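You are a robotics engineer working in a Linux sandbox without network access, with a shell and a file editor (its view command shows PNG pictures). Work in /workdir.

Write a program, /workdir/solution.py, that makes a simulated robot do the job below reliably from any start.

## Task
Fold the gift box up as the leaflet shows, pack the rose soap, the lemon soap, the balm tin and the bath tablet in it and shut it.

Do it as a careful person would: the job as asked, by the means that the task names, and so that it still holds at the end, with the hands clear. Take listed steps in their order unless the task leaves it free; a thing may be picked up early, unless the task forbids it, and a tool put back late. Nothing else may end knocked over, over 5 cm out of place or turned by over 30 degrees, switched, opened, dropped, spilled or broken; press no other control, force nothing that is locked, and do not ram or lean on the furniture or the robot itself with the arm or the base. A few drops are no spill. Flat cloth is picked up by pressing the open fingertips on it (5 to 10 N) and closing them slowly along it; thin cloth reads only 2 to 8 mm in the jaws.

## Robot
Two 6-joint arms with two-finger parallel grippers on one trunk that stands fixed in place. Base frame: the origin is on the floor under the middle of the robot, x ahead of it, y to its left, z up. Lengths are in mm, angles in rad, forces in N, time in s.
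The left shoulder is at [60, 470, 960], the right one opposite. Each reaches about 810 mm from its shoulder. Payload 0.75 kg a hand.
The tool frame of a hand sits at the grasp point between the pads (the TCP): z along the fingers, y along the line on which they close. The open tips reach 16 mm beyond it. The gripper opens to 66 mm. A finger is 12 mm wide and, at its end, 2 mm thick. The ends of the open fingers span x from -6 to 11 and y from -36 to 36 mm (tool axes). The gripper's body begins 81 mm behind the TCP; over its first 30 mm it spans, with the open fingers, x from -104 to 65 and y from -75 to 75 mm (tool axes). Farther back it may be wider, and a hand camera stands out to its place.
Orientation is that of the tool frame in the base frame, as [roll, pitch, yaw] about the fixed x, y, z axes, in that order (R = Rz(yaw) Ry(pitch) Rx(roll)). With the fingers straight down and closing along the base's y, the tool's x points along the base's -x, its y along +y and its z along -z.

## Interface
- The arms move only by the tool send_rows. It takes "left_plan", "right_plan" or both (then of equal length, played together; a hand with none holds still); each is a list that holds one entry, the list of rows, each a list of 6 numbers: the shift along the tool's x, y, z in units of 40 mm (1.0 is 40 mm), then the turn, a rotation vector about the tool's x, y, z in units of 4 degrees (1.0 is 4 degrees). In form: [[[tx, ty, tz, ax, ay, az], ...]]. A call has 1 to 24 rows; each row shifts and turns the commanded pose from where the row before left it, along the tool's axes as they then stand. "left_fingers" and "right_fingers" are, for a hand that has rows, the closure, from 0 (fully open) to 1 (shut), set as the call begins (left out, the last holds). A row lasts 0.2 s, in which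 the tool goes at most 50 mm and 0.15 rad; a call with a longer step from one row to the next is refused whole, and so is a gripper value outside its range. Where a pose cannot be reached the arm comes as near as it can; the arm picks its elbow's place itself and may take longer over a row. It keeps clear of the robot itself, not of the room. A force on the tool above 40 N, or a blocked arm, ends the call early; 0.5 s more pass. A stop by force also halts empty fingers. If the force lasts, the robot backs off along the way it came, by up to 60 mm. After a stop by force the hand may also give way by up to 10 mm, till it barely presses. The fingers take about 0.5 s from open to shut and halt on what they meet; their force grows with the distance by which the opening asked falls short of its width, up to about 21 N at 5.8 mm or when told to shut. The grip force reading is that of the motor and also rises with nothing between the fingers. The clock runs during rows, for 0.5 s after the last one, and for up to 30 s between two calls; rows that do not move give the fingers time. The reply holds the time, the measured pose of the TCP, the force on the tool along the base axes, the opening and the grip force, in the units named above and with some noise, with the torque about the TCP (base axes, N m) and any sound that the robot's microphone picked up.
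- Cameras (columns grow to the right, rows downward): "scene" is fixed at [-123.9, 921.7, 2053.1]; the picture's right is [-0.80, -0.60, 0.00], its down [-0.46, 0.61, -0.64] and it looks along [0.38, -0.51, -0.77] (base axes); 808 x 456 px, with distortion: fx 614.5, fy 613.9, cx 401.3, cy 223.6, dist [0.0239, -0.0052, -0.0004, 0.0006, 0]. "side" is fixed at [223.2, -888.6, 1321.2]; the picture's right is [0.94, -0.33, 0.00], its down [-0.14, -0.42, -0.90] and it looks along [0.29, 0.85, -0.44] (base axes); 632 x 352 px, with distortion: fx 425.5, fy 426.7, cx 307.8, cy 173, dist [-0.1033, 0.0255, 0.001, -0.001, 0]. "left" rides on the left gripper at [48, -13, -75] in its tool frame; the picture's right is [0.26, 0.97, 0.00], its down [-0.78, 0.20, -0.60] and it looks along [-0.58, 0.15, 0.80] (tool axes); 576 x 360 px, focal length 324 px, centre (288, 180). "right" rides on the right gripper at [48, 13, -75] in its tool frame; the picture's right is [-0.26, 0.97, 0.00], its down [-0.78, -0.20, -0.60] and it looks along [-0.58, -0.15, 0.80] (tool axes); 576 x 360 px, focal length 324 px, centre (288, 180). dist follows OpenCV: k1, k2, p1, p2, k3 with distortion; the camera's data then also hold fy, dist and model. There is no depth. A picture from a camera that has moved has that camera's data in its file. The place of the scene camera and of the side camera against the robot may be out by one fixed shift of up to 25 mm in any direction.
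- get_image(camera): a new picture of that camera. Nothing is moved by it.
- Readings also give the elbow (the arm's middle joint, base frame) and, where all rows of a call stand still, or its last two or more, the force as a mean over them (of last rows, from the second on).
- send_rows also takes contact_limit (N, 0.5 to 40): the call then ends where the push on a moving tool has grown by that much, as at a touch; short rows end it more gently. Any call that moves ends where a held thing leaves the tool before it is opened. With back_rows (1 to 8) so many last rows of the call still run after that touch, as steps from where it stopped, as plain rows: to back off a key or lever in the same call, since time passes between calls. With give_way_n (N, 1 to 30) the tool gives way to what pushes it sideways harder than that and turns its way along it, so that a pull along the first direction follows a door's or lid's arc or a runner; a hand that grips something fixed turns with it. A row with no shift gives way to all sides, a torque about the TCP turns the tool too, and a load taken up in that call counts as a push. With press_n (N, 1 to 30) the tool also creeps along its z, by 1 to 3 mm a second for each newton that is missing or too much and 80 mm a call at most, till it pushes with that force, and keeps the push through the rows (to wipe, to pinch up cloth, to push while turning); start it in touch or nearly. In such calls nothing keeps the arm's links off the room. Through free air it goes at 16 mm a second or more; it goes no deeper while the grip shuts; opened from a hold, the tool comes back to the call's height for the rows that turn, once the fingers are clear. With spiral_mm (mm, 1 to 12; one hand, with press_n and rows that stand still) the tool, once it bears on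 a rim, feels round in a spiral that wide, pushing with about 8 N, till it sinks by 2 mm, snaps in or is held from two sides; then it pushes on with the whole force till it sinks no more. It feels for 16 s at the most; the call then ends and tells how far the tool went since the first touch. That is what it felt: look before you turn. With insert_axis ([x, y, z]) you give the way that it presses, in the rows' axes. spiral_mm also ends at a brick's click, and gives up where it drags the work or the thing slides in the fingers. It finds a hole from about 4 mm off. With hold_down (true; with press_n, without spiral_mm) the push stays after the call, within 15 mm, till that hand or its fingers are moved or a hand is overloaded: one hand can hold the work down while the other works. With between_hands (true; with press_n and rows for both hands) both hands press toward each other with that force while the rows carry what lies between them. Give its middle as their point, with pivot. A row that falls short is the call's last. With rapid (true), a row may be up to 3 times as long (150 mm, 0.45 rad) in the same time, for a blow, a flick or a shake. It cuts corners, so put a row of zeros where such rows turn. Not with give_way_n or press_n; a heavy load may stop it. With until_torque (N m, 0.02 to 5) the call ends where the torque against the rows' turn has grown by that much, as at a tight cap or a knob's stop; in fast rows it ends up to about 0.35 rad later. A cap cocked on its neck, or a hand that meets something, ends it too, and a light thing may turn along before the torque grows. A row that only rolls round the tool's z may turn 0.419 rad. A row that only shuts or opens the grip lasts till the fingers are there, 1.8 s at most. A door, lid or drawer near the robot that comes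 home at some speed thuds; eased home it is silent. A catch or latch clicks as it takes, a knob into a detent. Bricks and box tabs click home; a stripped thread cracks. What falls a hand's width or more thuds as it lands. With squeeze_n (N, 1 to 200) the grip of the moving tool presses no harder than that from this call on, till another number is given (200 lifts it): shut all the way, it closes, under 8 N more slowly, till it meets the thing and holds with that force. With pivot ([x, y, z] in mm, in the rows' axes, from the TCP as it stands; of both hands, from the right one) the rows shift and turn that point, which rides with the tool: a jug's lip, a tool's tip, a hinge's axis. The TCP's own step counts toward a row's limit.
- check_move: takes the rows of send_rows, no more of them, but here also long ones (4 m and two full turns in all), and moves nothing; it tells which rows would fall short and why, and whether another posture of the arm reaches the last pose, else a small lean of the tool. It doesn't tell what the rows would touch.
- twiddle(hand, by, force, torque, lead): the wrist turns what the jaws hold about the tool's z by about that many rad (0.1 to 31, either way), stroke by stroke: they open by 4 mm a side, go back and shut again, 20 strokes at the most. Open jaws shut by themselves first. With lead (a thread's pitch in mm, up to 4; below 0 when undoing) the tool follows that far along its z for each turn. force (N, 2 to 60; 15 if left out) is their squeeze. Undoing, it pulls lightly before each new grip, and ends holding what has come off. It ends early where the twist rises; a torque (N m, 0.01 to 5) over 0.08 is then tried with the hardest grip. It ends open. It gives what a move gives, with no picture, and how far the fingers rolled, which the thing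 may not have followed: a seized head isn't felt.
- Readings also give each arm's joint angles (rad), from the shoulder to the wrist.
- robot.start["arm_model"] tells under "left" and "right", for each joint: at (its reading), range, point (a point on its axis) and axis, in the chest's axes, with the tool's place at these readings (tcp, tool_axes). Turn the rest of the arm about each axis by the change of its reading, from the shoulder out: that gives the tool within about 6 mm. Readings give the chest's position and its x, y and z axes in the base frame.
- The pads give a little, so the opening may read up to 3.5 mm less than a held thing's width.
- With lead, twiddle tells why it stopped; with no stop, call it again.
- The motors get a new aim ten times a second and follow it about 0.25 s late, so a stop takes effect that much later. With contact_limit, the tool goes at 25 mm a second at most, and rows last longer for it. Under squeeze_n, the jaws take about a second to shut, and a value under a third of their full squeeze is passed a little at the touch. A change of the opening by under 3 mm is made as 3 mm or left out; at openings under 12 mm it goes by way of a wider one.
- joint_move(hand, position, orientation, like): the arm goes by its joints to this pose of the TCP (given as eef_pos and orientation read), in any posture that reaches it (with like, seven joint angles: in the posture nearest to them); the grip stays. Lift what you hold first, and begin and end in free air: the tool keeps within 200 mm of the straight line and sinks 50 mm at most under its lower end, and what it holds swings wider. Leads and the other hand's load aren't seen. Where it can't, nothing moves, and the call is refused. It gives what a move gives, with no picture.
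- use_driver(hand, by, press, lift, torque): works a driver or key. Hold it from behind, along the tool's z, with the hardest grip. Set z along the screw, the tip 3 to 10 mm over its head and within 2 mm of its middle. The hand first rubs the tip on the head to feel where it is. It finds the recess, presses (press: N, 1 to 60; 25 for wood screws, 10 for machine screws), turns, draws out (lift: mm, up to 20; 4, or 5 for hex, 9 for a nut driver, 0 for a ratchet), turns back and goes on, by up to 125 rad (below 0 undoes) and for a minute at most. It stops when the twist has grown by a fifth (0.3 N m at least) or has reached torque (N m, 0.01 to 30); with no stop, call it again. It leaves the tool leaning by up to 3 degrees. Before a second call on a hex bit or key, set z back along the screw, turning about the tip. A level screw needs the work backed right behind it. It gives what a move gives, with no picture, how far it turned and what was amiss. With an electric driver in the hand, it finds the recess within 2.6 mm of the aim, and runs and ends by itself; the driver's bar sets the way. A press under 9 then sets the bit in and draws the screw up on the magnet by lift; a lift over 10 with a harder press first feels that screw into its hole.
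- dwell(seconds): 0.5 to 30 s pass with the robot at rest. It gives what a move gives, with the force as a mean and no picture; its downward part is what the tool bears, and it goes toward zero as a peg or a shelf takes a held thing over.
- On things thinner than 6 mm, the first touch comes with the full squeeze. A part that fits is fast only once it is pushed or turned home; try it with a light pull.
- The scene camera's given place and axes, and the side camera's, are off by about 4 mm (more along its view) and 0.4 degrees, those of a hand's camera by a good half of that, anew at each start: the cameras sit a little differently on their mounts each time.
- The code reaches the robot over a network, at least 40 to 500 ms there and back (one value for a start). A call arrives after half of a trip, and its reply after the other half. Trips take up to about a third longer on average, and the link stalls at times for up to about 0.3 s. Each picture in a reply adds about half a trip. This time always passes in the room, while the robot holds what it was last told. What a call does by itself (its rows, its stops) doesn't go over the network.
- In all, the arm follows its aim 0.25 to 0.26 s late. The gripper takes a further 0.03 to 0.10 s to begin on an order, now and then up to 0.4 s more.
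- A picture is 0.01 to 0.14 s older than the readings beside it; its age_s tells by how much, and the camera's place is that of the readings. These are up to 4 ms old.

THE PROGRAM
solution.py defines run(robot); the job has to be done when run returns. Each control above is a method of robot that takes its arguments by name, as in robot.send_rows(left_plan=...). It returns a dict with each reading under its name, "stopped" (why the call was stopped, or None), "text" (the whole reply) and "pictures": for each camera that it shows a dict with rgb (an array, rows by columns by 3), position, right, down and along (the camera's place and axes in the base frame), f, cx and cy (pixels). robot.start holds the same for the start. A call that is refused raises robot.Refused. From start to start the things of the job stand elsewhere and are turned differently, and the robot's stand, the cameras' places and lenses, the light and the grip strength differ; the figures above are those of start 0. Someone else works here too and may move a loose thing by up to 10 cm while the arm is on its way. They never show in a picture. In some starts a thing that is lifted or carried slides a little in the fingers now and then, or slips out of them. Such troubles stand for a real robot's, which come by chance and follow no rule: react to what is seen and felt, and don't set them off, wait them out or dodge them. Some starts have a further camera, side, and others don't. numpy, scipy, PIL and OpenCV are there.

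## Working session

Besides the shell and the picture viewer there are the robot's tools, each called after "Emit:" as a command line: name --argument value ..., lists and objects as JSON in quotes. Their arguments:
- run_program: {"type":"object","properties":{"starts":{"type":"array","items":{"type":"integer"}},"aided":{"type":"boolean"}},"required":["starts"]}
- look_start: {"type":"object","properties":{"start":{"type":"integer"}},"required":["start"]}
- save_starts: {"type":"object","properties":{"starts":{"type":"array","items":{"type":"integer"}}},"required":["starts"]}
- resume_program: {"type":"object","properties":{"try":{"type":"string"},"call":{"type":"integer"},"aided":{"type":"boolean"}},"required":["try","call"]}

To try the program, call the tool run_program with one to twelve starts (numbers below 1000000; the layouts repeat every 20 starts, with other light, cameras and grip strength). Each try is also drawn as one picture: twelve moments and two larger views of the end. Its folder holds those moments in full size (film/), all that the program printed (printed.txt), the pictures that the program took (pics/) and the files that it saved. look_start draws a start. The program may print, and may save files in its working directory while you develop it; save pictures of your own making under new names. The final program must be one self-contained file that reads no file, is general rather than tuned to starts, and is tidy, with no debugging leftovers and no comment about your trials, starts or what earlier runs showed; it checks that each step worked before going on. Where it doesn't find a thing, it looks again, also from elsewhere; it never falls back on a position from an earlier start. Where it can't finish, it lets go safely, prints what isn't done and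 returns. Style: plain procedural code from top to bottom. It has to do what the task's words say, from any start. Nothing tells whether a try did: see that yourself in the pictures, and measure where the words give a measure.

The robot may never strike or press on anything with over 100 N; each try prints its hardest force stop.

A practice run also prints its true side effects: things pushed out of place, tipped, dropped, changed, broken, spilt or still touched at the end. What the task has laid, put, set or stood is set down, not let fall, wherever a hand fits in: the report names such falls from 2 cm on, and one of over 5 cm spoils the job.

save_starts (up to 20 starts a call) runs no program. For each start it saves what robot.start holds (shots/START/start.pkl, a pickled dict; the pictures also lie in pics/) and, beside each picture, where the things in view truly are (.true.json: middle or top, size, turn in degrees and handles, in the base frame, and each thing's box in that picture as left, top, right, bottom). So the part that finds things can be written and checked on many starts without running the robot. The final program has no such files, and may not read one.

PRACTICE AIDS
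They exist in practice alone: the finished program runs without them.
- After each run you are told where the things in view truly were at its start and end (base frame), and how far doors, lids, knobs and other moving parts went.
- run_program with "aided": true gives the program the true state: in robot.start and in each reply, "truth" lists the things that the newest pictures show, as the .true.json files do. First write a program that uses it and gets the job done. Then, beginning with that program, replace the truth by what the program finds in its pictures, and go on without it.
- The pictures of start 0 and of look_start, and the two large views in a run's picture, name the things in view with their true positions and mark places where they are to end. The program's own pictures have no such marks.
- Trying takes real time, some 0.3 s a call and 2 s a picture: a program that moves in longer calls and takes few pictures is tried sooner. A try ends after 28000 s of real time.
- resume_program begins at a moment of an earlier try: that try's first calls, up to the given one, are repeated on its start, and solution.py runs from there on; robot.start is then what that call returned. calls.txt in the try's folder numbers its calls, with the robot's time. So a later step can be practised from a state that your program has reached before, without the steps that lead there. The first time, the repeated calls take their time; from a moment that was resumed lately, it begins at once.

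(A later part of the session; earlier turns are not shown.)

```bash
cd /workdir; ls; ls dev; wc -l dev/*.py; cat dev/k2.py
```

```text
dev
pics
runs
shots
solution.py
src
start0
v
a1.py
base0.py
base1.py
cal12.pkl
cal5.pkl
fr.py
k2.py
kin.py
lib2.py
lib3.py
mk.sh
mont.py
o.sh
ops2.py
ops3.py
ops3_old.py
orth2.py
orth3.py
ortho.py
outline.py
t1.py
t2.py
t3.py
t4.py
vfit.py
vis.py
    9 dev/a1.py
   15 dev/base0.py
   58 dev/base1.py
   13 dev/fr.py
   60 dev/k2.py
   22 dev/kin.py
   92 dev/lib2.py
  118 dev/lib3.py
   15 dev/mont.py
   47 dev/ops2.py
  213 dev/ops3.py
  119 dev/ops3_old.py
   11 dev/orth2.py
   12 dev/orth3.py
   18 dev/ortho.py
   39 dev/outline.py
   13 dev/t1.py
   34 dev/t2.py
   29 dev/t3.py
   27 dev/t4.py
   26 dev/vfit.py
  168 dev/vis.py
 1158 total
from types import SimpleNamespace
import cv2
import numpy as np
from scipy.spatial.transform import Rotation
HANDS = ('left', 'right')
X, Y, Z = np.eye(3)
JOINT_AXES = np.array([-Z, Y, Y, -Z, Y, -Z])
REAL_JOINTS = [0, 1, 3, 4, 5, 6]
def rot(vector):
    return cv2.Rodrigues(np.array(vector, float))[0]
def rotvec(R):
    return Rotation.from_matrix(R).as_rotvec()
def turn(axis, degrees):
    return rot(np.radians(degrees) * axis)
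def aim(heading, tilt, roll=0):
    return turn(Z, heading) @ turn(Y, 180 - tilt) @ turn(Z, roll)
def new_arm(start, hand):
    model = start['arm_model'][hand]
    points = np.array([model['point'][i] for i in REAL_JOINTS] + [model['tcp']])
    points[0] = points[1]
    R, links, limits = np.eye(3), [], []
    for axis, i, link in zip(JOINT_AXES, REAL_JOINTS, np.diff(points, axis=0)):
        sense = np.sign(R @ axis @ model['axis'][i])
        R = R @ rot(axis * sense * model['at'][i])
        links.append(R.T @ link)
        limits.append(sorted(sense * np.array(model['range'][i])))
    return SimpleNamespace(shoulder=points[0] + start['chest position'], links=np.array(links), limits=np.array(limits))
def forward(arm, q):
    R, p, points, axes = np.eye(3), arm.shoulder, [], []
    for angle, axis, link in zip(q, JOINT_AXES, arm.links):
        points.append(p)
        axes.append(R @ axis)
        R = R @ rot(axis * angle)
        p = p + R @ link
    return p, R, np.array(points), np.array(axes)
def inverse(arm, p, R, near=None):
    upper, fore = np.linalg.norm(arm.links[1]), arm.links[2, 2] + arm.links[3, 2]
    wrist = p - R[:, 2] * (arm.links[4, 2] + arm.links[5, 2]) - arm.shoulder
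    span = np.linalg.norm(wrist)
    bend = np.arccos(np.clip((span ** 2 - upper ** 2 - fore ** 2) / (2 * upper * fore), -1, 1))
    lean = np.arccos(wrist[2] / span) - np.arctan2(fore * np.sin(bend), upper + fore * np.cos(bend))
    crank = np.arctan2(arm.links[1, 0], arm.links[1, 2])
    big = [-np.arctan2(wrist[1], wrist[0]), lean - crank, bend + crank]
    M = rot(-Y * (big[1] + big[2])) @ rot(Z * big[0]) @ R
    small = np.array([-np.arctan2(M[1, 2], M[0, 2]), np.arccos(np.clip(M[2, 2], -1, 1)), -np.arctan2(M[2, 1], -M[2, 0])])
    flipped = (small * (1, -1, 1) + (0, np.pi, 0)) % (2 * np.pi) - np.pi
    if abs(flipped[0] - (0 if near is None else near[3])) < abs(small[0] - (0 if near is None else near[3])) - 1:
        small = flipped
    q = np.r_[big, small]
    margin = min((q - arm.limits[:, 0]).min(), (arm.limits[:, 1] - q).min(), (upper + fore - span) / 150)
    return q, margin
def gravity(arm, q):
    p, R, points, axes = forward(arm, q)
    centres = [(points[1] + points[2]) / 2, (points[2] + points[4]) / 2, p - 90 * R[:, 2] - 15 * R[:, 0]]
    torque = np.zeros(6)
    for centre, weight, last in zip(centres, (8.8, 7.8, 8.3), (2, 3, 6)):
        torque[:last] += weight / 1000 * np.sum(np.cross(centre - points, -Z) * axes, 1)[:last]
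    return torque
def pose(r, h):
    return np.array(r[h + '_eef_pos'], float), Rotation.from_euler('xyz', r[h + '_orientation']).as_matrix()
```

```bash
cd /workdir; cat dev/lib3.py; cat dev/ops3.py
```

```text
import numpy as np, cv2, pickle
from scipy.spatial.transform import Rotation as Rot
np.set_printoptions(precision=1,suppress=True,linewidth=200)
_f=open('out.txt','w');_p=print
def print(*a): _p(*a,file=_f,flush=True)
DOWN=np.diag([-1.,1,-1])
def E(axis,deg): return Rot.from_euler(axis,deg,degrees=True).as_matrix()
def aim(az,tilt,roll=0): return E('z',az)@E('y',-tilt)@DOWN@E('z',roll)
def pose(r,h): return np.array(r[h+'_eef_pos'],float),Rot.from_euler('xyz',r[h+'_orientation']).as_matrix()
G={'n':0,'say':True};LOG=[]
OFF={'right':np.array([16.4,-3,4.2,-36.5,-7.7,7.2])/1e3,'left':np.array([-22.3,8.1,-4.5,49.6,27.7,-36.4])/1e3}
K=np.array([56,245,160,48,80,32.])
def grav(a,q):
    p,R,J,P=a.fk(q);A=J[3:].T
    pts=[(P[1]+P[2])/2,(P[2]+P[4])/2,P[4]+R[:,2]*110-R[:,0]*15];m=[0.9,0.8,0.85];first=[1,2,5]
    return np.array([sum(mm*9.81e-3*np.cross(c-P[j],[0,0,-1])@A[j] for c,mm,f in zip(pts,m,first) if f>=j) for j in range(6)])
def lag(h,q,d):
    g=grav(G['A'][h],q)
    if h=='right': lo=[-9,-17.2+1.2*g[1],-7,7.5,3.2,-7];hi=[2.1,-14+4.4*g[1],5.5,12.2,7.3,3.5]
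    else: lo=[-5.4,-38+4.7*g[1],-11.6,-10.8,5.3,-3.7];hi=[3.9,-34+7.6*g[1],-1,-3.8,10.3,6.8]
    lo=np.array(lo);hi=np.array(hi)
    return ((lo+hi)/2-d*(hi-lo)/2)/1e3
def qmeas(h):
    r=G['r'];return G['A'][h].ik(*pose(r,h),np.array(r[h+'_joint angles'])[IDX])[0]
def true(h): return G['A'][h].fk(qmeas(h)+OFF[h])[:2]
def reset(h): G[h].update(cmd=pose(G['r'],h),want=true(h),q=qmeas(h)+OFF[h],d=np.zeros(6),F=np.zeros(3))
def init(robot,ck=None):
    G['robot']=robot;G['r']=robot.start
    st=robot.start if 'arm_model' in robot.start else pickle.loads(START)
    G['A']={h:Arm(st,h) for h in OFF}
    for h in OFF: G[h]=dict(open=66.);reset(h)
    if CK: G.update(pickle.loads(CK))
def checkpoint(name):
    print('== checkpoint',name,'call',G['n']);pickle.dump({k:G[k] for k in ('left','right','box','ang','n')},open(f'ck_{name}.pkl','wb'))
def plan(h,pts,step,ang,finger,w):
    s=G[h];a=G['A'][h];p,R=s['want'];w0=s['open'];p=p+R@[0,finger*w0/2,16];q=s['q'];F=s['F'];d=s['d'].copy();cp,cR=s['cmd'];rows=[];states=[]
    for pt in pts:
        p2=np.array(pt[0],float);R2=R if len(pt)<2 or pt[1] is None else pt[1];F2=np.zeros(3) if len(pt)<3 else np.array(pt[2],float)
        rv=Rot.from_matrix(R.T@R2).as_rotvec()
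        n=int(max(1,np.ceil(np.linalg.norm(p2-p)/step),np.ceil(np.linalg.norm(rv)/ang),np.ceil(np.linalg.norm(F2-F)/6)))
        for i in range(1,n+1):
            w0=w0+np.clip(w-w0,-22,22);off=np.array([0,finger*w0/2,16.])
            Ri=R@Rot.from_rotvec(rv*i/n).as_matrix();pi=p+(p2-p)*i/n-Ri@off;Fi=F+(F2-F)*i/n
            q2,e=a.ik(pi,Ri,q)
            if e>1 and i==n: G['miss']=G.get('miss',0)+1;G['miss']<4 and print('IK miss',h,loc(p2),round(e,1),q2*57.3)
            d=np.clip(d+(q2-q)/0.002,-1,1);q=q2
            tau=a.fk(q)[2].T@np.r_[Fi,np.cross(Ri@off,Fi)]/1e3
            np_,nR=a.fk(q-OFF[h]-lag(h,q,d)+tau/K)[:2]
            tv=Rot.from_matrix(cR.T@nR).as_rotvec();m=int(max(np.linalg.norm(np_-cp)/48,np.linalg.norm(tv)/0.145))+1;dp=(np_-cp)/m
            for j in range(m):
                rows.append([float(v) for v in np.r_[cR.T@dp/40,tv/m/np.radians(4)]]);cp,cR=cp+dp,cR@Rot.from_rotvec(tv/m).as_matrix()
                states.append(dict(cmd=(cp,cR),want=(pi,Ri),q=q,d=d.copy(),F=Fi,open=w))
        p,R,F=p2,R2,F2
    return rows,states
def tip(h,finger=0):
    p,R=true(h);return p+R@[0,finger*G['r'][h+'_opening']/2,16]
def move(paths,w={},step=25,ang=0.1,still=0,say=None,**k):
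    """paths: {hand:(pts,finger)}; w: openings"""
    P={}
    for h in w: k[h+'_fingers']=float(1-w[h]/66)
    for h,(pts,finger) in paths.items(): P[h]=plan(h,pts,step,ang,finger,w.get(h,G[h]['open']))
    n=max(len(v[0]) for v in P.values())+still
    for i in range(0,n,24):
        m=min(24,n-i);G['n']+=1
        r=G['r']=G['robot'].send_rows(**{h+'_plan':[(P[h][0]+[[0]*6]*n)[i:i+m]] for h in P},**k)
        bad=r['stopped'] or 'out of reach' in r['text']
        for h in P:
            G[h].update(P[h][1][min(i+m,len(P[h][1]))-1])
            if bad: reset(h)
            else: LOG.append(('j',h,G[h]['cmd'],{k:v for k,v in r.items() if k.startswith(h)}))
        if r['stopped']:
            for h in set(OFF)-set(P): G[h]['cmd']=pose(r,h)
        extra=[l for l in r['text'].split('\n') if not l.startswith(('left','right','time','chest','truth','stop'))]
        if bad or extra: print('!!',r['stopped'],extra)
        if bad:
            if r['stopped'] and 'held thing' in r['stopped'] and not G.get('again'):
                G['again']=1
                for o in set(OFF)-set(P):
                    if np.any(G[o]['F']): move({o:([(G[o]['want'][0]+16*G[o]['want'][1][:,2],None,G[o]['F'])],0)},say=False)
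                r=move({h:(pts[-1:],f) for h,(pts,f) in paths.items()},w=w,step=step,ang=ang,still=still,say=False);G['again']=0
            break
    st=state()
    if say or say is None and G['say']:
        s=''
        for h in P:
            t=tip(h,paths[h][1]);w=np.array(paths[h][0][-1][0],float)
            s+=f"{h[0]} {loc(w).round().astype(int)} e{(t-w).round().astype(int)} F{np.array(r[h+'_wrist_force']).round().astype(int)} o{r[h+'_opening']:.0f} "
        print(s,st)
    return r
def go(h,p,R=None,F=(0,0,0),finger=0,w=None,**k):
    return move({h:([(p,R,F)],finger)},w={} if w is None else {h:w},**k)
def look(c):
    G['n']+=1;q=G['robot'].get_image(camera=c)
    LOG.append(('pic',c,q['pictures'][c],q.get('truth'),{k:v for k,v in G['r'].items() if k!='pictures'}))
    G['r']=dict(G['r'],truth=q.get('truth'));state()
    return q
def state():
    s='';G.setdefault('ang',{})
    for x in G['r'].get('truth') or []:
        if x['name']=='gift box': s=f"| {x['centre'][0]:.0f},{x['centre'][1]:.0f} y{(x['yaw'])%360-180:.0f} "+(f"t{x['tilt']} " if x['tilt'] else '')+s
        elif x['name'].startswith('gift box') and 'now' in x:
            n=''.join(w[0] for w in x['name'][9:].split())
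            if abs(x['now']-G['ang'].get(n,0))>1.5: G['ang'][n]=x['now'];s+=f"{n}={x['now']:.0f} "
    G['pend']=s
    return s
def angles(): print('   ',' '.join(f'{k}={v:.0f}' for k,v in sorted(G['ang'].items())))
def sync():
    for x in G['r']['truth']:
        if x['name']=='gift box': G['box']=(np.array(x['centre'][:2]+[838.]),E('z',x['yaw']-180))
def B(x,y,z): return G['box'][0]+G['box'][1]@np.array([x,y,z],float)
def BV(x,y,z): return G['box'][1]@np.array([x,y,z],float)
def loc(p): return G['box'][1].T@(p-G['box'][0])
def BR(az,tilt,roll=0): return G['box'][1]@aim(az,tilt,roll)
def save(): pickle.dump(LOG,open('log.pkl','wb'))
def dn(P): return (0,0,-P)

def resync(h):
    q=qmeas(h);G[h].update(cmd=G['A'][h].fk(q-lag(h,q,G[h]['d']))[:2],want=true(h),q=q+OFF[h])
class Cr:
    """crease frame: u inward, v along, z up from the counter"""
    def __init__(s,x,y,az,roll,L,name): s.x,s.y,s.az,s.roll,s.L,s.name=x,y,az,roll,L,name;s.fa=-1 if roll<0 else 1
    def P(s,u,z,v=0):
        a=np.radians(s.az);return B(s.x+u*np.cos(a)-v*np.sin(a),s.y+u*np.sin(a)+v*np.cos(a),z)
    def R(s,t): return BR(s.az,t,s.roll)
    def ang(s): return G['ang'].get(s.name,0)
def opened(h): G[h]['open']=G['r'][h+'_opening'];return G[h]['open']
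def drag(h,dx,dy,at=(0,0),R=None,P=14):
    R=BR(0,0,-90) if R is None else R;d=np.array([dx,dy,0.]);u=d/np.linalg.norm(d)*0.3*P+dn(P)
    go(h,B(*at,70),R,w=66,say=False)
    move({h:([(B(*at,8),R),(B(*at,3),R,dn(P)),(B(*at,3),R,u),(B(*at,3)+d,R,u),(B(*at,3)+d,R),(B(*at,70)+d,R)],0)},step=10);look(h);sync()
NEAR=Cr(-76.5,0,0,-90,43,'rs');FAR=Cr(76.5,0,180,90,43,'ls')
def anchor(h,x,y,az,tilt=42,P=16,roll=0,w=0):
    R=BR(az,tilt,roll)
    go(h,B(x,y,90),R,w=w,say=False)
    move({h:([(B(x,y,10),R),(B(x,y,3),R,dn(P))],0)},step=15)

FRONT=Cr(0,81.5,-90,-90,90,'fw');INNER=Cr(0,128,-90,-90,43.5,'iw')
def other(h): return 'left' if h=='right' else 'right'
def held(h):
    p,R=G[h]['want'];return p+R@[0,0,16],R
def leanR(c,tilt,lean,yaw=10):
    R=G['box'][1]@E('x',lean)@aim(c.az,tilt,c.roll);u=c.P(1,0)-c.P(0,0)
    return R@E('z',-yaw*np.sign(R[2,0])*np.sign(R[:,1]@u)) if lean else R
def catch(h,c,v=0,tilt=6,lean=0,N=12,M=0.2,steps=(12,24,36,50),w=50,P=3,PA=22,R=None):
    fb=-c.fa;u=c.P(1,0)-c.P(0,0);R=leanR(c,tilt,lean) if R is None else R;th=0;o=other(h);pa,Ra=held(o)
    go(h,c.P(-c.L-8,60,v),R,finger=fb,w=w,say=False)
    move({h:([(c.P(-c.L-8,6,v),R),(c.P(-c.L-8,0,v),R,dn(12))],fb)},step=12,say=False)
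    z0=loc(tip(h,fb))[2]
    move({h:([(c.P(-c.L-8,z0,v),R,dn(P)),(c.P(-c.L+2,z0,v),R,u*P+dn(P))],fb)},step=3,say=False)
    move({h:([(c.P(-c.L,z0,v),R,u*N+dn(P))],fb),o:([(pa,Ra,dn(PA)-u*N*0.6)],0)},step=4,still=1)
    du=(tip(h,fb)-c.P(-c.L,0))@u;print('z0 %.1f du %.1f'%(z0,du))
    def pt(t,on=1,out=0):
        a=np.radians(t);e=np.array([-np.cos(a),np.sin(a)]);n=np.array([np.sin(a),np.cos(a)])
        p=(c.L+out)*e+[du,z0]
        f=on*(n*M*np.interp(t,(0,17,30,45),(0,1,0.7,0.5))/c.L*1e3-e*np.interp(t,(25,45),(N,9)))
        return c.P(p[0],p[1],v),R,u*f[0]+[0,0,f[1]-P*max(0,1-t/10)]
    for t in steps: move({h:([pt(a) for a in np.linspace(th,t,7)[1:]],fb),o:([(pa,Ra,dn(PA)-0.6*u*(pt(t)[2]@u))],0)},step=6);th=t
    move({h:([pt(th,0.3,0),pt(th-12,0,6),pt(th-28,0,14)],fb),o:([(pa,Ra,dn(PA))],0)},step=6)
    return du,z0,R
def sweep(h,c,v,du,z0,R,rb=30,steps=(90,130,145,155,163),Mend=0.7):
    fb=-c.fa;u=c.P(1,0)-c.P(0,0);th=c.ang();g0=min(c.L-rb,c.L*np.sin(np.radians(th))-1)
    def pt(t,on=1):
        a=np.radians(t);e=np.array([-np.cos(a),np.sin(a)]);n=np.array([np.sin(a),np.cos(a)])
        p=(c.L*e-[0,np.interp(t,(45,80),(g0,c.L-rb))] if t<90 else rb*e)+[du,1.5+z0]-1.5*n
        f=on*n*np.interp(t,(30,130,163),(0.06,0.13,Mend))/(c.L if t<90 else rb)*1e3
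        return c.P(p[0],p[1],v),R,u*f[0]+[0,0,f[1]]
    go(h,pt(th)[0]-u*10,R,finger=fb,step=12,say=False)
    go(h,pt(th)[0]+u*2,R,finger=fb,step=6)
    for t in steps: move({h:([pt(a) for a in np.linspace(th,t,6)[1:]],fb)},step=6,say=t>140);th=t
    move({h:([pt(a,k) for a,k in ((150,.3),(130,.5),(110,.2),(90,0),(70,0))]+[(c.P(-25,75,v),R)],fb)},step=10,say=False);look(h);sync();angles()
def side(h,c,v,v2,lean,**k):
    sweep(h,c,v2,*catch(h,c,v,lean=lean),**k)
def unanchor(h,to=None):
    p,R=held(h)
    move({h:([(p,R),(p+[0,0,12],R),(p+[0,0,80],R)]+([(to,R)] if to is not None else []),0)},step=20,say=False);sync()
def ear(h,sx,sy,lean=22,z=12,wend=10):
    R0=G['box'][1]@E('x',-sy*lean)@aim(0,0,90*sy);fi=1 if R0[:,1]@BV(-sx,0,0)>0 else -1
    def Q(a,b,dz=0,t=0): return B(sx*(76.5-a),sy*(78.3+b),z+dz),Rot.from_rotvec(BV(0,sx,0)*np.radians(t)).as_matrix()@R0
    go(h,*Q(-44,38,50,10),finger=-fi,w=54,say=False)
    move({h:([Q(-44,28,0,10),Q(-22,32,0,10),Q(0,38,0,10),Q(20,34,0,10),Q(34,18,0,10),Q(38,0,0,10)],-fi)},step=10)
    move({h:([Q(34,18,0,10),Q(20,40,15,10),Q(15,50,45,5),Q(-40,52,45)],-fi)},step=15)
    move({h:([Q(12,42),Q(28,28),Q(37,10),Q(36,-4),Q(34,-12)],fi)},step=8)
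    move({h:([Q(-3,-16)],-fi)},w={h:42},step=6)
    move({h:([Q(-2,-28)],-fi)},w={h:28},step=4)
    move({h:([Q(-2,-32)],-fi)},w={h:wend},step=4,still=1)
    move({h:([Q(-2,-28)],-fi)},w={h:28},step=4,say=False)
    move({h:([Q(-6,-16)],-fi)},w={h:46},step=4,say=False)
    move({h:([Q(-10,-10),Q(-10,16),Q(-10,30,55)],-fi)},step=10,say=False);look(h);sync();angles()
def FQ(y,z,t,f=(0,0)): return B(0,y,z-4),FRONT.R(t),BV(0,*f)
def front1(h):
    go(h,*FQ(180,40,30),finger=1,w=24,say=False)
    go(h,*FQ(176,4,30),finger=1,step=12)
    move({h:([FQ(165,6,30),FQ(157,18,30,(-2,3)),FQ(150,34,30,(-2,3))],1)},step=5)
    move({h:([FQ(81.5+75*np.cos(a),1.5+75*np.sin(a),30,(-2.5*np.sin(a),2.5*np.cos(a))) for a in np.radians([40,55,70,85,100])],1)},step=7)
    move({h:([FQ(56,71,30,(-4,-3)),FQ(48,60,30,(-3,-5))],1)},step=5)
    move({h:([FQ(60,72,30),FQ(85,78,30),FQ(130,78,30)],1)},step=12)
def chain(fw,phi,r=30,off=1.5):
    e=lambda a:np.array([np.cos(np.radians(a)),np.sin(np.radians(a))])
    return np.array([81.5,1.5])+43.1*e(fw)+6.6*e(fw+min(0.85*phi,90))+r*e(fw+phi)+off*e(fw+phi-90),e(fw+phi+90)
def front2(h,r=30):
    fw,ph=G['ang']['fw'],G['ang']['wt']+G['ang']['iw']
    def Q(fw,phi,t,F,off=1.5):
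        p,n=chain(fw,phi,r,off);return FQ(*p,t,n*F*[phi<=90,1])
    p,R,_=Q(fw,ph,30,0,16)
    go(h,p+[0,0,30],R,finger=-1,w=50,say=False);go(h,p,R,finger=-1)
    move({h:([Q(fw,ph,30,0),Q(60,ph+8,30,2),Q(75,ph+16,30,3),Q(87,ph+28,30,3)],-1)},step=8)
    move({h:([Q(89,75,28,5),Q(90,92,20,6)],-1)},step=5,w={h:43})
    look('side');checkpoint('fb')
    for phi,t in ((110,8),(125,0),(145,0),(165,0),(180,0)):
        p=chain(90,phi,r)[0]
        move({h:([Q(90,phi,t,5)],-1)},w={h:(83-p[0])/np.cos(np.radians(t))},step=4,ang=0.07)
    look('side');checkpoint('fc')
    move({h:([FQ(78,14,0)],0)},w={h:2},step=4,still=2)
    move({h:([FQ(78,14,0)],0)},w={h:30},step=4,still=1)
    go(h,*FQ(78,80,0));look(h);sync();angles()
def thing(n): return [x for x in G['r']['truth'] if x['name']==n][0]
def carry(h,to,yaw=0,lean=0):
    R=BR(-90,0,-90);R=G['box'][1]@E('x',-lean)@aim(-90,0,-90)
    go(h,B(0,78.3,90),R,w=40,say=False);go(h,B(0,78.3,22),R,step=15)
    go(h,B(0,78.3,22),R,w=0,still=2)
    Q=E('z',yaw)@G['box'][1].T;p=np.array([*to,838.])+Q@BV(0,78.3,22)
    go(h,p,Q@R,step=12);go(h,p,w=40,still=1,say=False);go(h,p+[0,0,70],say=False);look('scene');sync();print(G['box'][0])
def pack(h,name,sx,sy,lean=12):
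    x=thing(name);c=np.array(x['centre'],float);c[2]=838;yaw=(x['yaw']+90+90)%180-90 if 'soap' in name else 0
    R=E('z',yaw)@E('x',-lean)@aim(0,0,90);R2=G['box'][1]@E('x',-lean)@aim(0,0,90);d=np.array([0,-np.sin(np.radians(lean))*8,0])
    go(h,c+[0,0,70],R,w=66,say=False);go(h,c+d+[0,0,2],R,step=15)
    r=go(h,c+d+[0,0,2],R,still=4,squeeze_n=10,**{h+'_fingers':1});w=opened(h)
    move({h:([(c+[0,0,70],R),(B(sx*30,sy*30,70),R2),(B(sx*30,sy*30,15)+d,R2),(B(sx*30,sy*30,4)+d,R2)],0)},step=20)
    go(h,B(sx*30,sy*30,4)+d,R2,w=w+12,still=2,squeeze_n=200,say=False);go(h,B(sx*30,sy*30,80),R2,say=False);look('scene')
    print(name,loc(np.array(thing(name)['centre'])),thing(name)['yaw'])
NWING=Cr(-72,-200,0,-90,34.5,'rlw');FWING=Cr(72,-200,180,90,34.5,'llw');FLAP=Cr(0,-278,90,90,34,'lf')
def lidpt(b,l,r,off=1.5):
    e=lambda a:np.array([-np.cos(np.radians(a)),np.sin(np.radians(a))])
    return np.array([-81.5,1.5])+43.2*e(b)+r*e(b+l)+off*e(b+l-90),e(b+l+90)
LID=Cr(0,-124.7,90,90,187.3,'l')
def LF(b,l):
    """lid frame: origin, matrix with columns x, t (along the lid), n (inward)"""
    a=np.radians(b+l);return B(0,*lidpt(b,l,0,0)[0]),np.array([BV(1,0,0),BV(0,-np.cos(a),np.sin(a)),BV(0,np.sin(a),np.cos(a))]).T
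def backwall(h):
    c=LID;fb=-c.fa;u=BV(0,1,0);R=c.R(12);L=c.L
    go(h,c.P(-L-8,60),R,finger=fb,w=30,say=False)
    move({h:([(c.P(-L-8,6),R),(c.P(-L-8,0),R,dn(12))],fb)},step=12,say=False);z0=loc(tip(h,fb))[2]
    move({h:([(c.P(-L-8,z0),R,dn(3)),(c.P(-L+2,z0),R,u*3+dn(3)),(c.P(-L,z0),R,u*7+dn(3))],fb)},step=3,still=1)
    def pt(t,N=6,out=0):
        o,M=LF(0,t);return o+M@[0,L+out,0]+[0,0,z0-1.5],R,M@[0,-N,1]
    move({h:([pt(t) for t in (3,6,12,20,30,40,50,55)],fb)},step=10)
    move({h:([pt(50,0),pt(35,0,10),pt(20,0,25)],fb)},step=15,say=False)
    def Q(b,l,F,r=162,n=0):
        o,M=LF(b,l);return o+M@[0,r,n],c.R(np.clip(90-b-l,-5,40)),M@[0,F,0]
    move({h:([Q(0,4,0,205),Q(0,4,0,160)]+[Q(0,t,0,160) for t in (20,35,55)],fb)},w={h:60},step=15)
    move({h:([Q(0,55,0)],0)},w={h:0},still=3)
    for seq in ([(0,55,4),(15,55,7)],[(30,50,6),(45,45,6)],[(60,40,6)],[(45,30,0),(28,25,0)]):
        move({h:([Q(*a) for a in seq],0)},step=8);look('side');angles()
    move({h:([Q(28,25,0)],0)},w={h:66},still=2);move({h:([Q(28,25,0,215)],0)},say=False)
def wing(h,s,b,l,end=110):
    o,M=LF(b,l);tilt=90-b-l
    def R(a): return BR(90,tilt,90-s*a)
    def R2(a): return BR(90,tilt,90-s*(a-180))
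    fa=1 if R2(180)[:,1]@M[:,2]>0 else -1
    def P(u,n,r=108): return o+M@[s*(72+u),r,n]
    def arc(a,rr=22): return P(rr*np.cos(np.radians(a)),rr*np.sin(np.radians(a))),R(a)
    go(h,P(22,0,215),R(0),w=66,say=False);go(h,*arc(0),step=15);go(h,*arc(0),w=0,still=3)
    for a in (30,60,90,end): move({h:([arc(t) for t in np.linspace(a-30+(10 if a==end else 0),a,4)[1:]],0)},step=8)
    look('side')
    move({h:([arc(80),arc(55)],0)},step=8,say=False);go(h,*arc(55),w=24,still=1,say=False);go(h,P(13,18,200),say=False)
    look('side');angles();checkpoint('twist%d'%s)
    move({h:([(P(36,10,200),R2(135)),(P(36,10),R2(135)),(P(36,46),R2(135))],fa)},w={h:66},step=15)
    for u,n,a,w,F in ((22,32,135,50,(-2,0)),(8,29,135,46,(-5,0)),(-4,26,140,38,(-5,0)),(-14,19,160,24,(-3,0)),(-22,6,180,0,(0,0))):
        go(h,P(u,n),R2(a),M@[s*F[0],0,F[1]],finger=fa,w=w,step=4,still=2 if w==0 else 0)
    look('side')
    go(h,P(-22,30),R2(170),finger=fa,w=40,step=8);go(h,P(-22,40,205),R2(170),finger=fa,w=50,say=False);look('side');angles()
def flap(h,b=22,l=12,end=110,b0=28,l0=18,roll=90):
    def Q(b,l,a,r=12):
        o,M=LF(b,l);d=M@[0,np.cos(np.radians(a)),np.sin(np.radians(a))]
        R=G['box'][1]@E('x',90-b-l-a)@E('y',-35)@aim(90,0,roll)
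        return o+M@[-5,153.3,0]+12*d-(r-12)*R[:,2],R
    go(h,*Q(b0,l0,0,70),w=66,say=False);go(h,*Q(b0,l0,0),step=15);go(h,*Q(b0,l0,0),w=0,still=3)
    for a in (30,60,90,end): move({h:([Q(b,l,t) for t in np.linspace(a-30+(10 if a==end else 0),a,4)[1:]],0)},step=8)
    look('side');move({h:([Q(b,l,80),Q(b0,l0,55)],0)},step=8,say=False);go(h,*Q(b0,l0,55),w=40,still=2,say=False);go(h,*Q(b0,l0,55,70),say=False);look('side');angles()
def crush(h,s,b,l,PA=22,r=108):
    o,M=LF(b,l);tilt=90-b-l;an=other(h);pa,Ra=held(an)
    def R2(a): return BR(90,tilt,90-s*(a-180))
    fa=1 if R2(180)[:,1]@M[:,2]>0 else -1
    e=lambda a:np.array([np.cos(np.radians(a)),np.sin(np.radians(a))])
    def Q(th,a,F,off=1.5,r=r):
        u,n=29*e(th)+off*e(th-90)-8*e(a);f=F*e(th+90)
        return o+M@[s*(72+u),r,n],R2(a),M@[s*f[0],0,0]
    def A(F): return ([(pa,Ra,dn(PA)+BV(s*F,0,0))],0)
    move({h:([Q(56,118,0,14,200),Q(56,118,0,14)],fa)},w={h:66},step=15)
    move({h:([Q(*a) for a in ((56,118,0),(70,118,3),(85,118,5),(100,118,6),(118,122,6))],fa),an:A(5)},step=5)
    def grip(c,n=4,**k):
        r_=G['r']=G['robot'].send_rows(**{h+'_plan':[[[0]*6]*n],h+'_fingers':c},**k);G['n']+=1;G[h]['open']=66*(1-c);print(r_[h+'_opening'],r_[h+'_wrist_force'],state())
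    grip(1,5,squeeze_n=10)
    move({h:([(o+M@[s*(72-30),r,2],R2(150)),(o+M@[s*(72-25),r,2],R2(178))],0),an:A(0)},step=5,still=1)
    grip(1,3,squeeze_n=200)
    look('side');p,R=held(h)
    go(h,p,R,w=30,still=1);go(h,p+M@[0,205-r,0],R);look('side');angles()
def grip(h,w,n=4,**k):
    r=G['r']=G['robot'].send_rows(**{h+'_plan':[[[0]*6]*n],h+'_fingers':float(1-w/66)},**k);G['n']+=1;G[h]['open']=w;print(r[h+'_opening'],r[h+'_wrist_force'],state())
def RQ(b,l,r=75,off=1.5,F=0,t=50):
    p,n=lidpt(b,l,r,off);c=np.interp(b+l,(130,150),(1,0));a=np.radians(t);d=np.array([np.cos(a),np.sin(a)])
    return B(0,*(p-c*5.5*d+(1-c)*8.5*d)),BR(90,t,0),BV(0,*(n*F))
def raise_lid(b0=26,l0=22):
    RL=BR(-90,45,0)
    go('left',B(0,90,90),RL,w=50,say=False);move({'left':([(B(0,79,52),RL),(B(0,79,42),RL,dn(14))],0)},step=8)
    go('right',B(0,-300,150),BR(90,50,0),w=50,say=False)
    move({'right':([(B(0,-260,85),None),RQ(b0,l0,85,14),RQ(b0,l0,85)],0)},step=15)
    move({'right':([RQ(40,28,82,F=1),RQ(55,34,78,F=1.5),RQ(70,40,F=2)],0)},step=8);look('side');angles()
    move({'right':([RQ(82,44,F=2),RQ(90,48,F=2.5)],0)},step=6);look('side');angles()
    move({'right':([RQ(91,57,F=3)],0)},step=6);look('side');angles()
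def LQ(l,r,pad,off=1.5,F=(0,0),b=88):
    p,n=lidpt(b,l,r,off);e=180-b-l;t=np.array([-n[1],n[0]])
    return B(0,p[0],p[1]-4),BR(-90,pad-90-e,-90),BV(0,*(n*F[0]+t*F[1]))
def tuck():
    h='left'
    go('right',*RQ(90,58)[:2],dn(3.5),say=False)
    move({h:([(B(0,79,46),None),(B(0,110,65),None),(B(0,160,110),None)],0)},step=15);look('side');angles();sync()
    move({h:([(B(0,140,170),None),LQ(57,135,160,25)],-1)},w={h:66},step=20)
    move({h:([LQ(57,135,160),LQ(65,135,150,F=(1.5,0))],-1)},step=6);look('side');angles()
    R=BR(90,60,0)
    move({'right':([RQ(90,57,60,15),(B(0,-105,70),R),(B(0,-100,34),R),(B(0,-86,34),R)],0)},step=10);look('side');angles();checkpoint('handover')
    move({h:([LQ(67,135,115,F=(1.5,0))],-1)},step=6);go(h,*LQ(67,135,115,F=(1.5,0)),finger=-1,w=47,still=1);look('side');angles()
    for r,F in ((122,5),(110,9),(102,12)):
        move({h:([LQ(67,r,115,F=(1.5,-F))],-1),'right':([(B(0,-86,34),R,BV(0,F*.9,F*.2))],0)},step=4);angles()
    look('side')
    for l in (76,83):
        move({h:([LQ(l,102,115,F=(2,-11))],-1),'right':([(B(0,-86,34),R,BV(0,10,0))],0)},step=4);look('side');angles()
    checkpoint('in')
    move({h:([LQ(83,115,115,F=(2,-4)),LQ(83,132,115,F=(3,0))],-1),'right':([(B(0,-86,34),R,BV(0,2,0))],0)},step=4);look('side');angles()
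    move({h:([LQ(92,132,115,F=(10,0))],-1)},step=4,still=1);look('side');angles()
    move({h:([LQ(90,132,115,4),LQ(90,132,115,70)],-1),'right':([(B(0,-120,60),R)],0)},step=8,still=3);look('side');angles()
```

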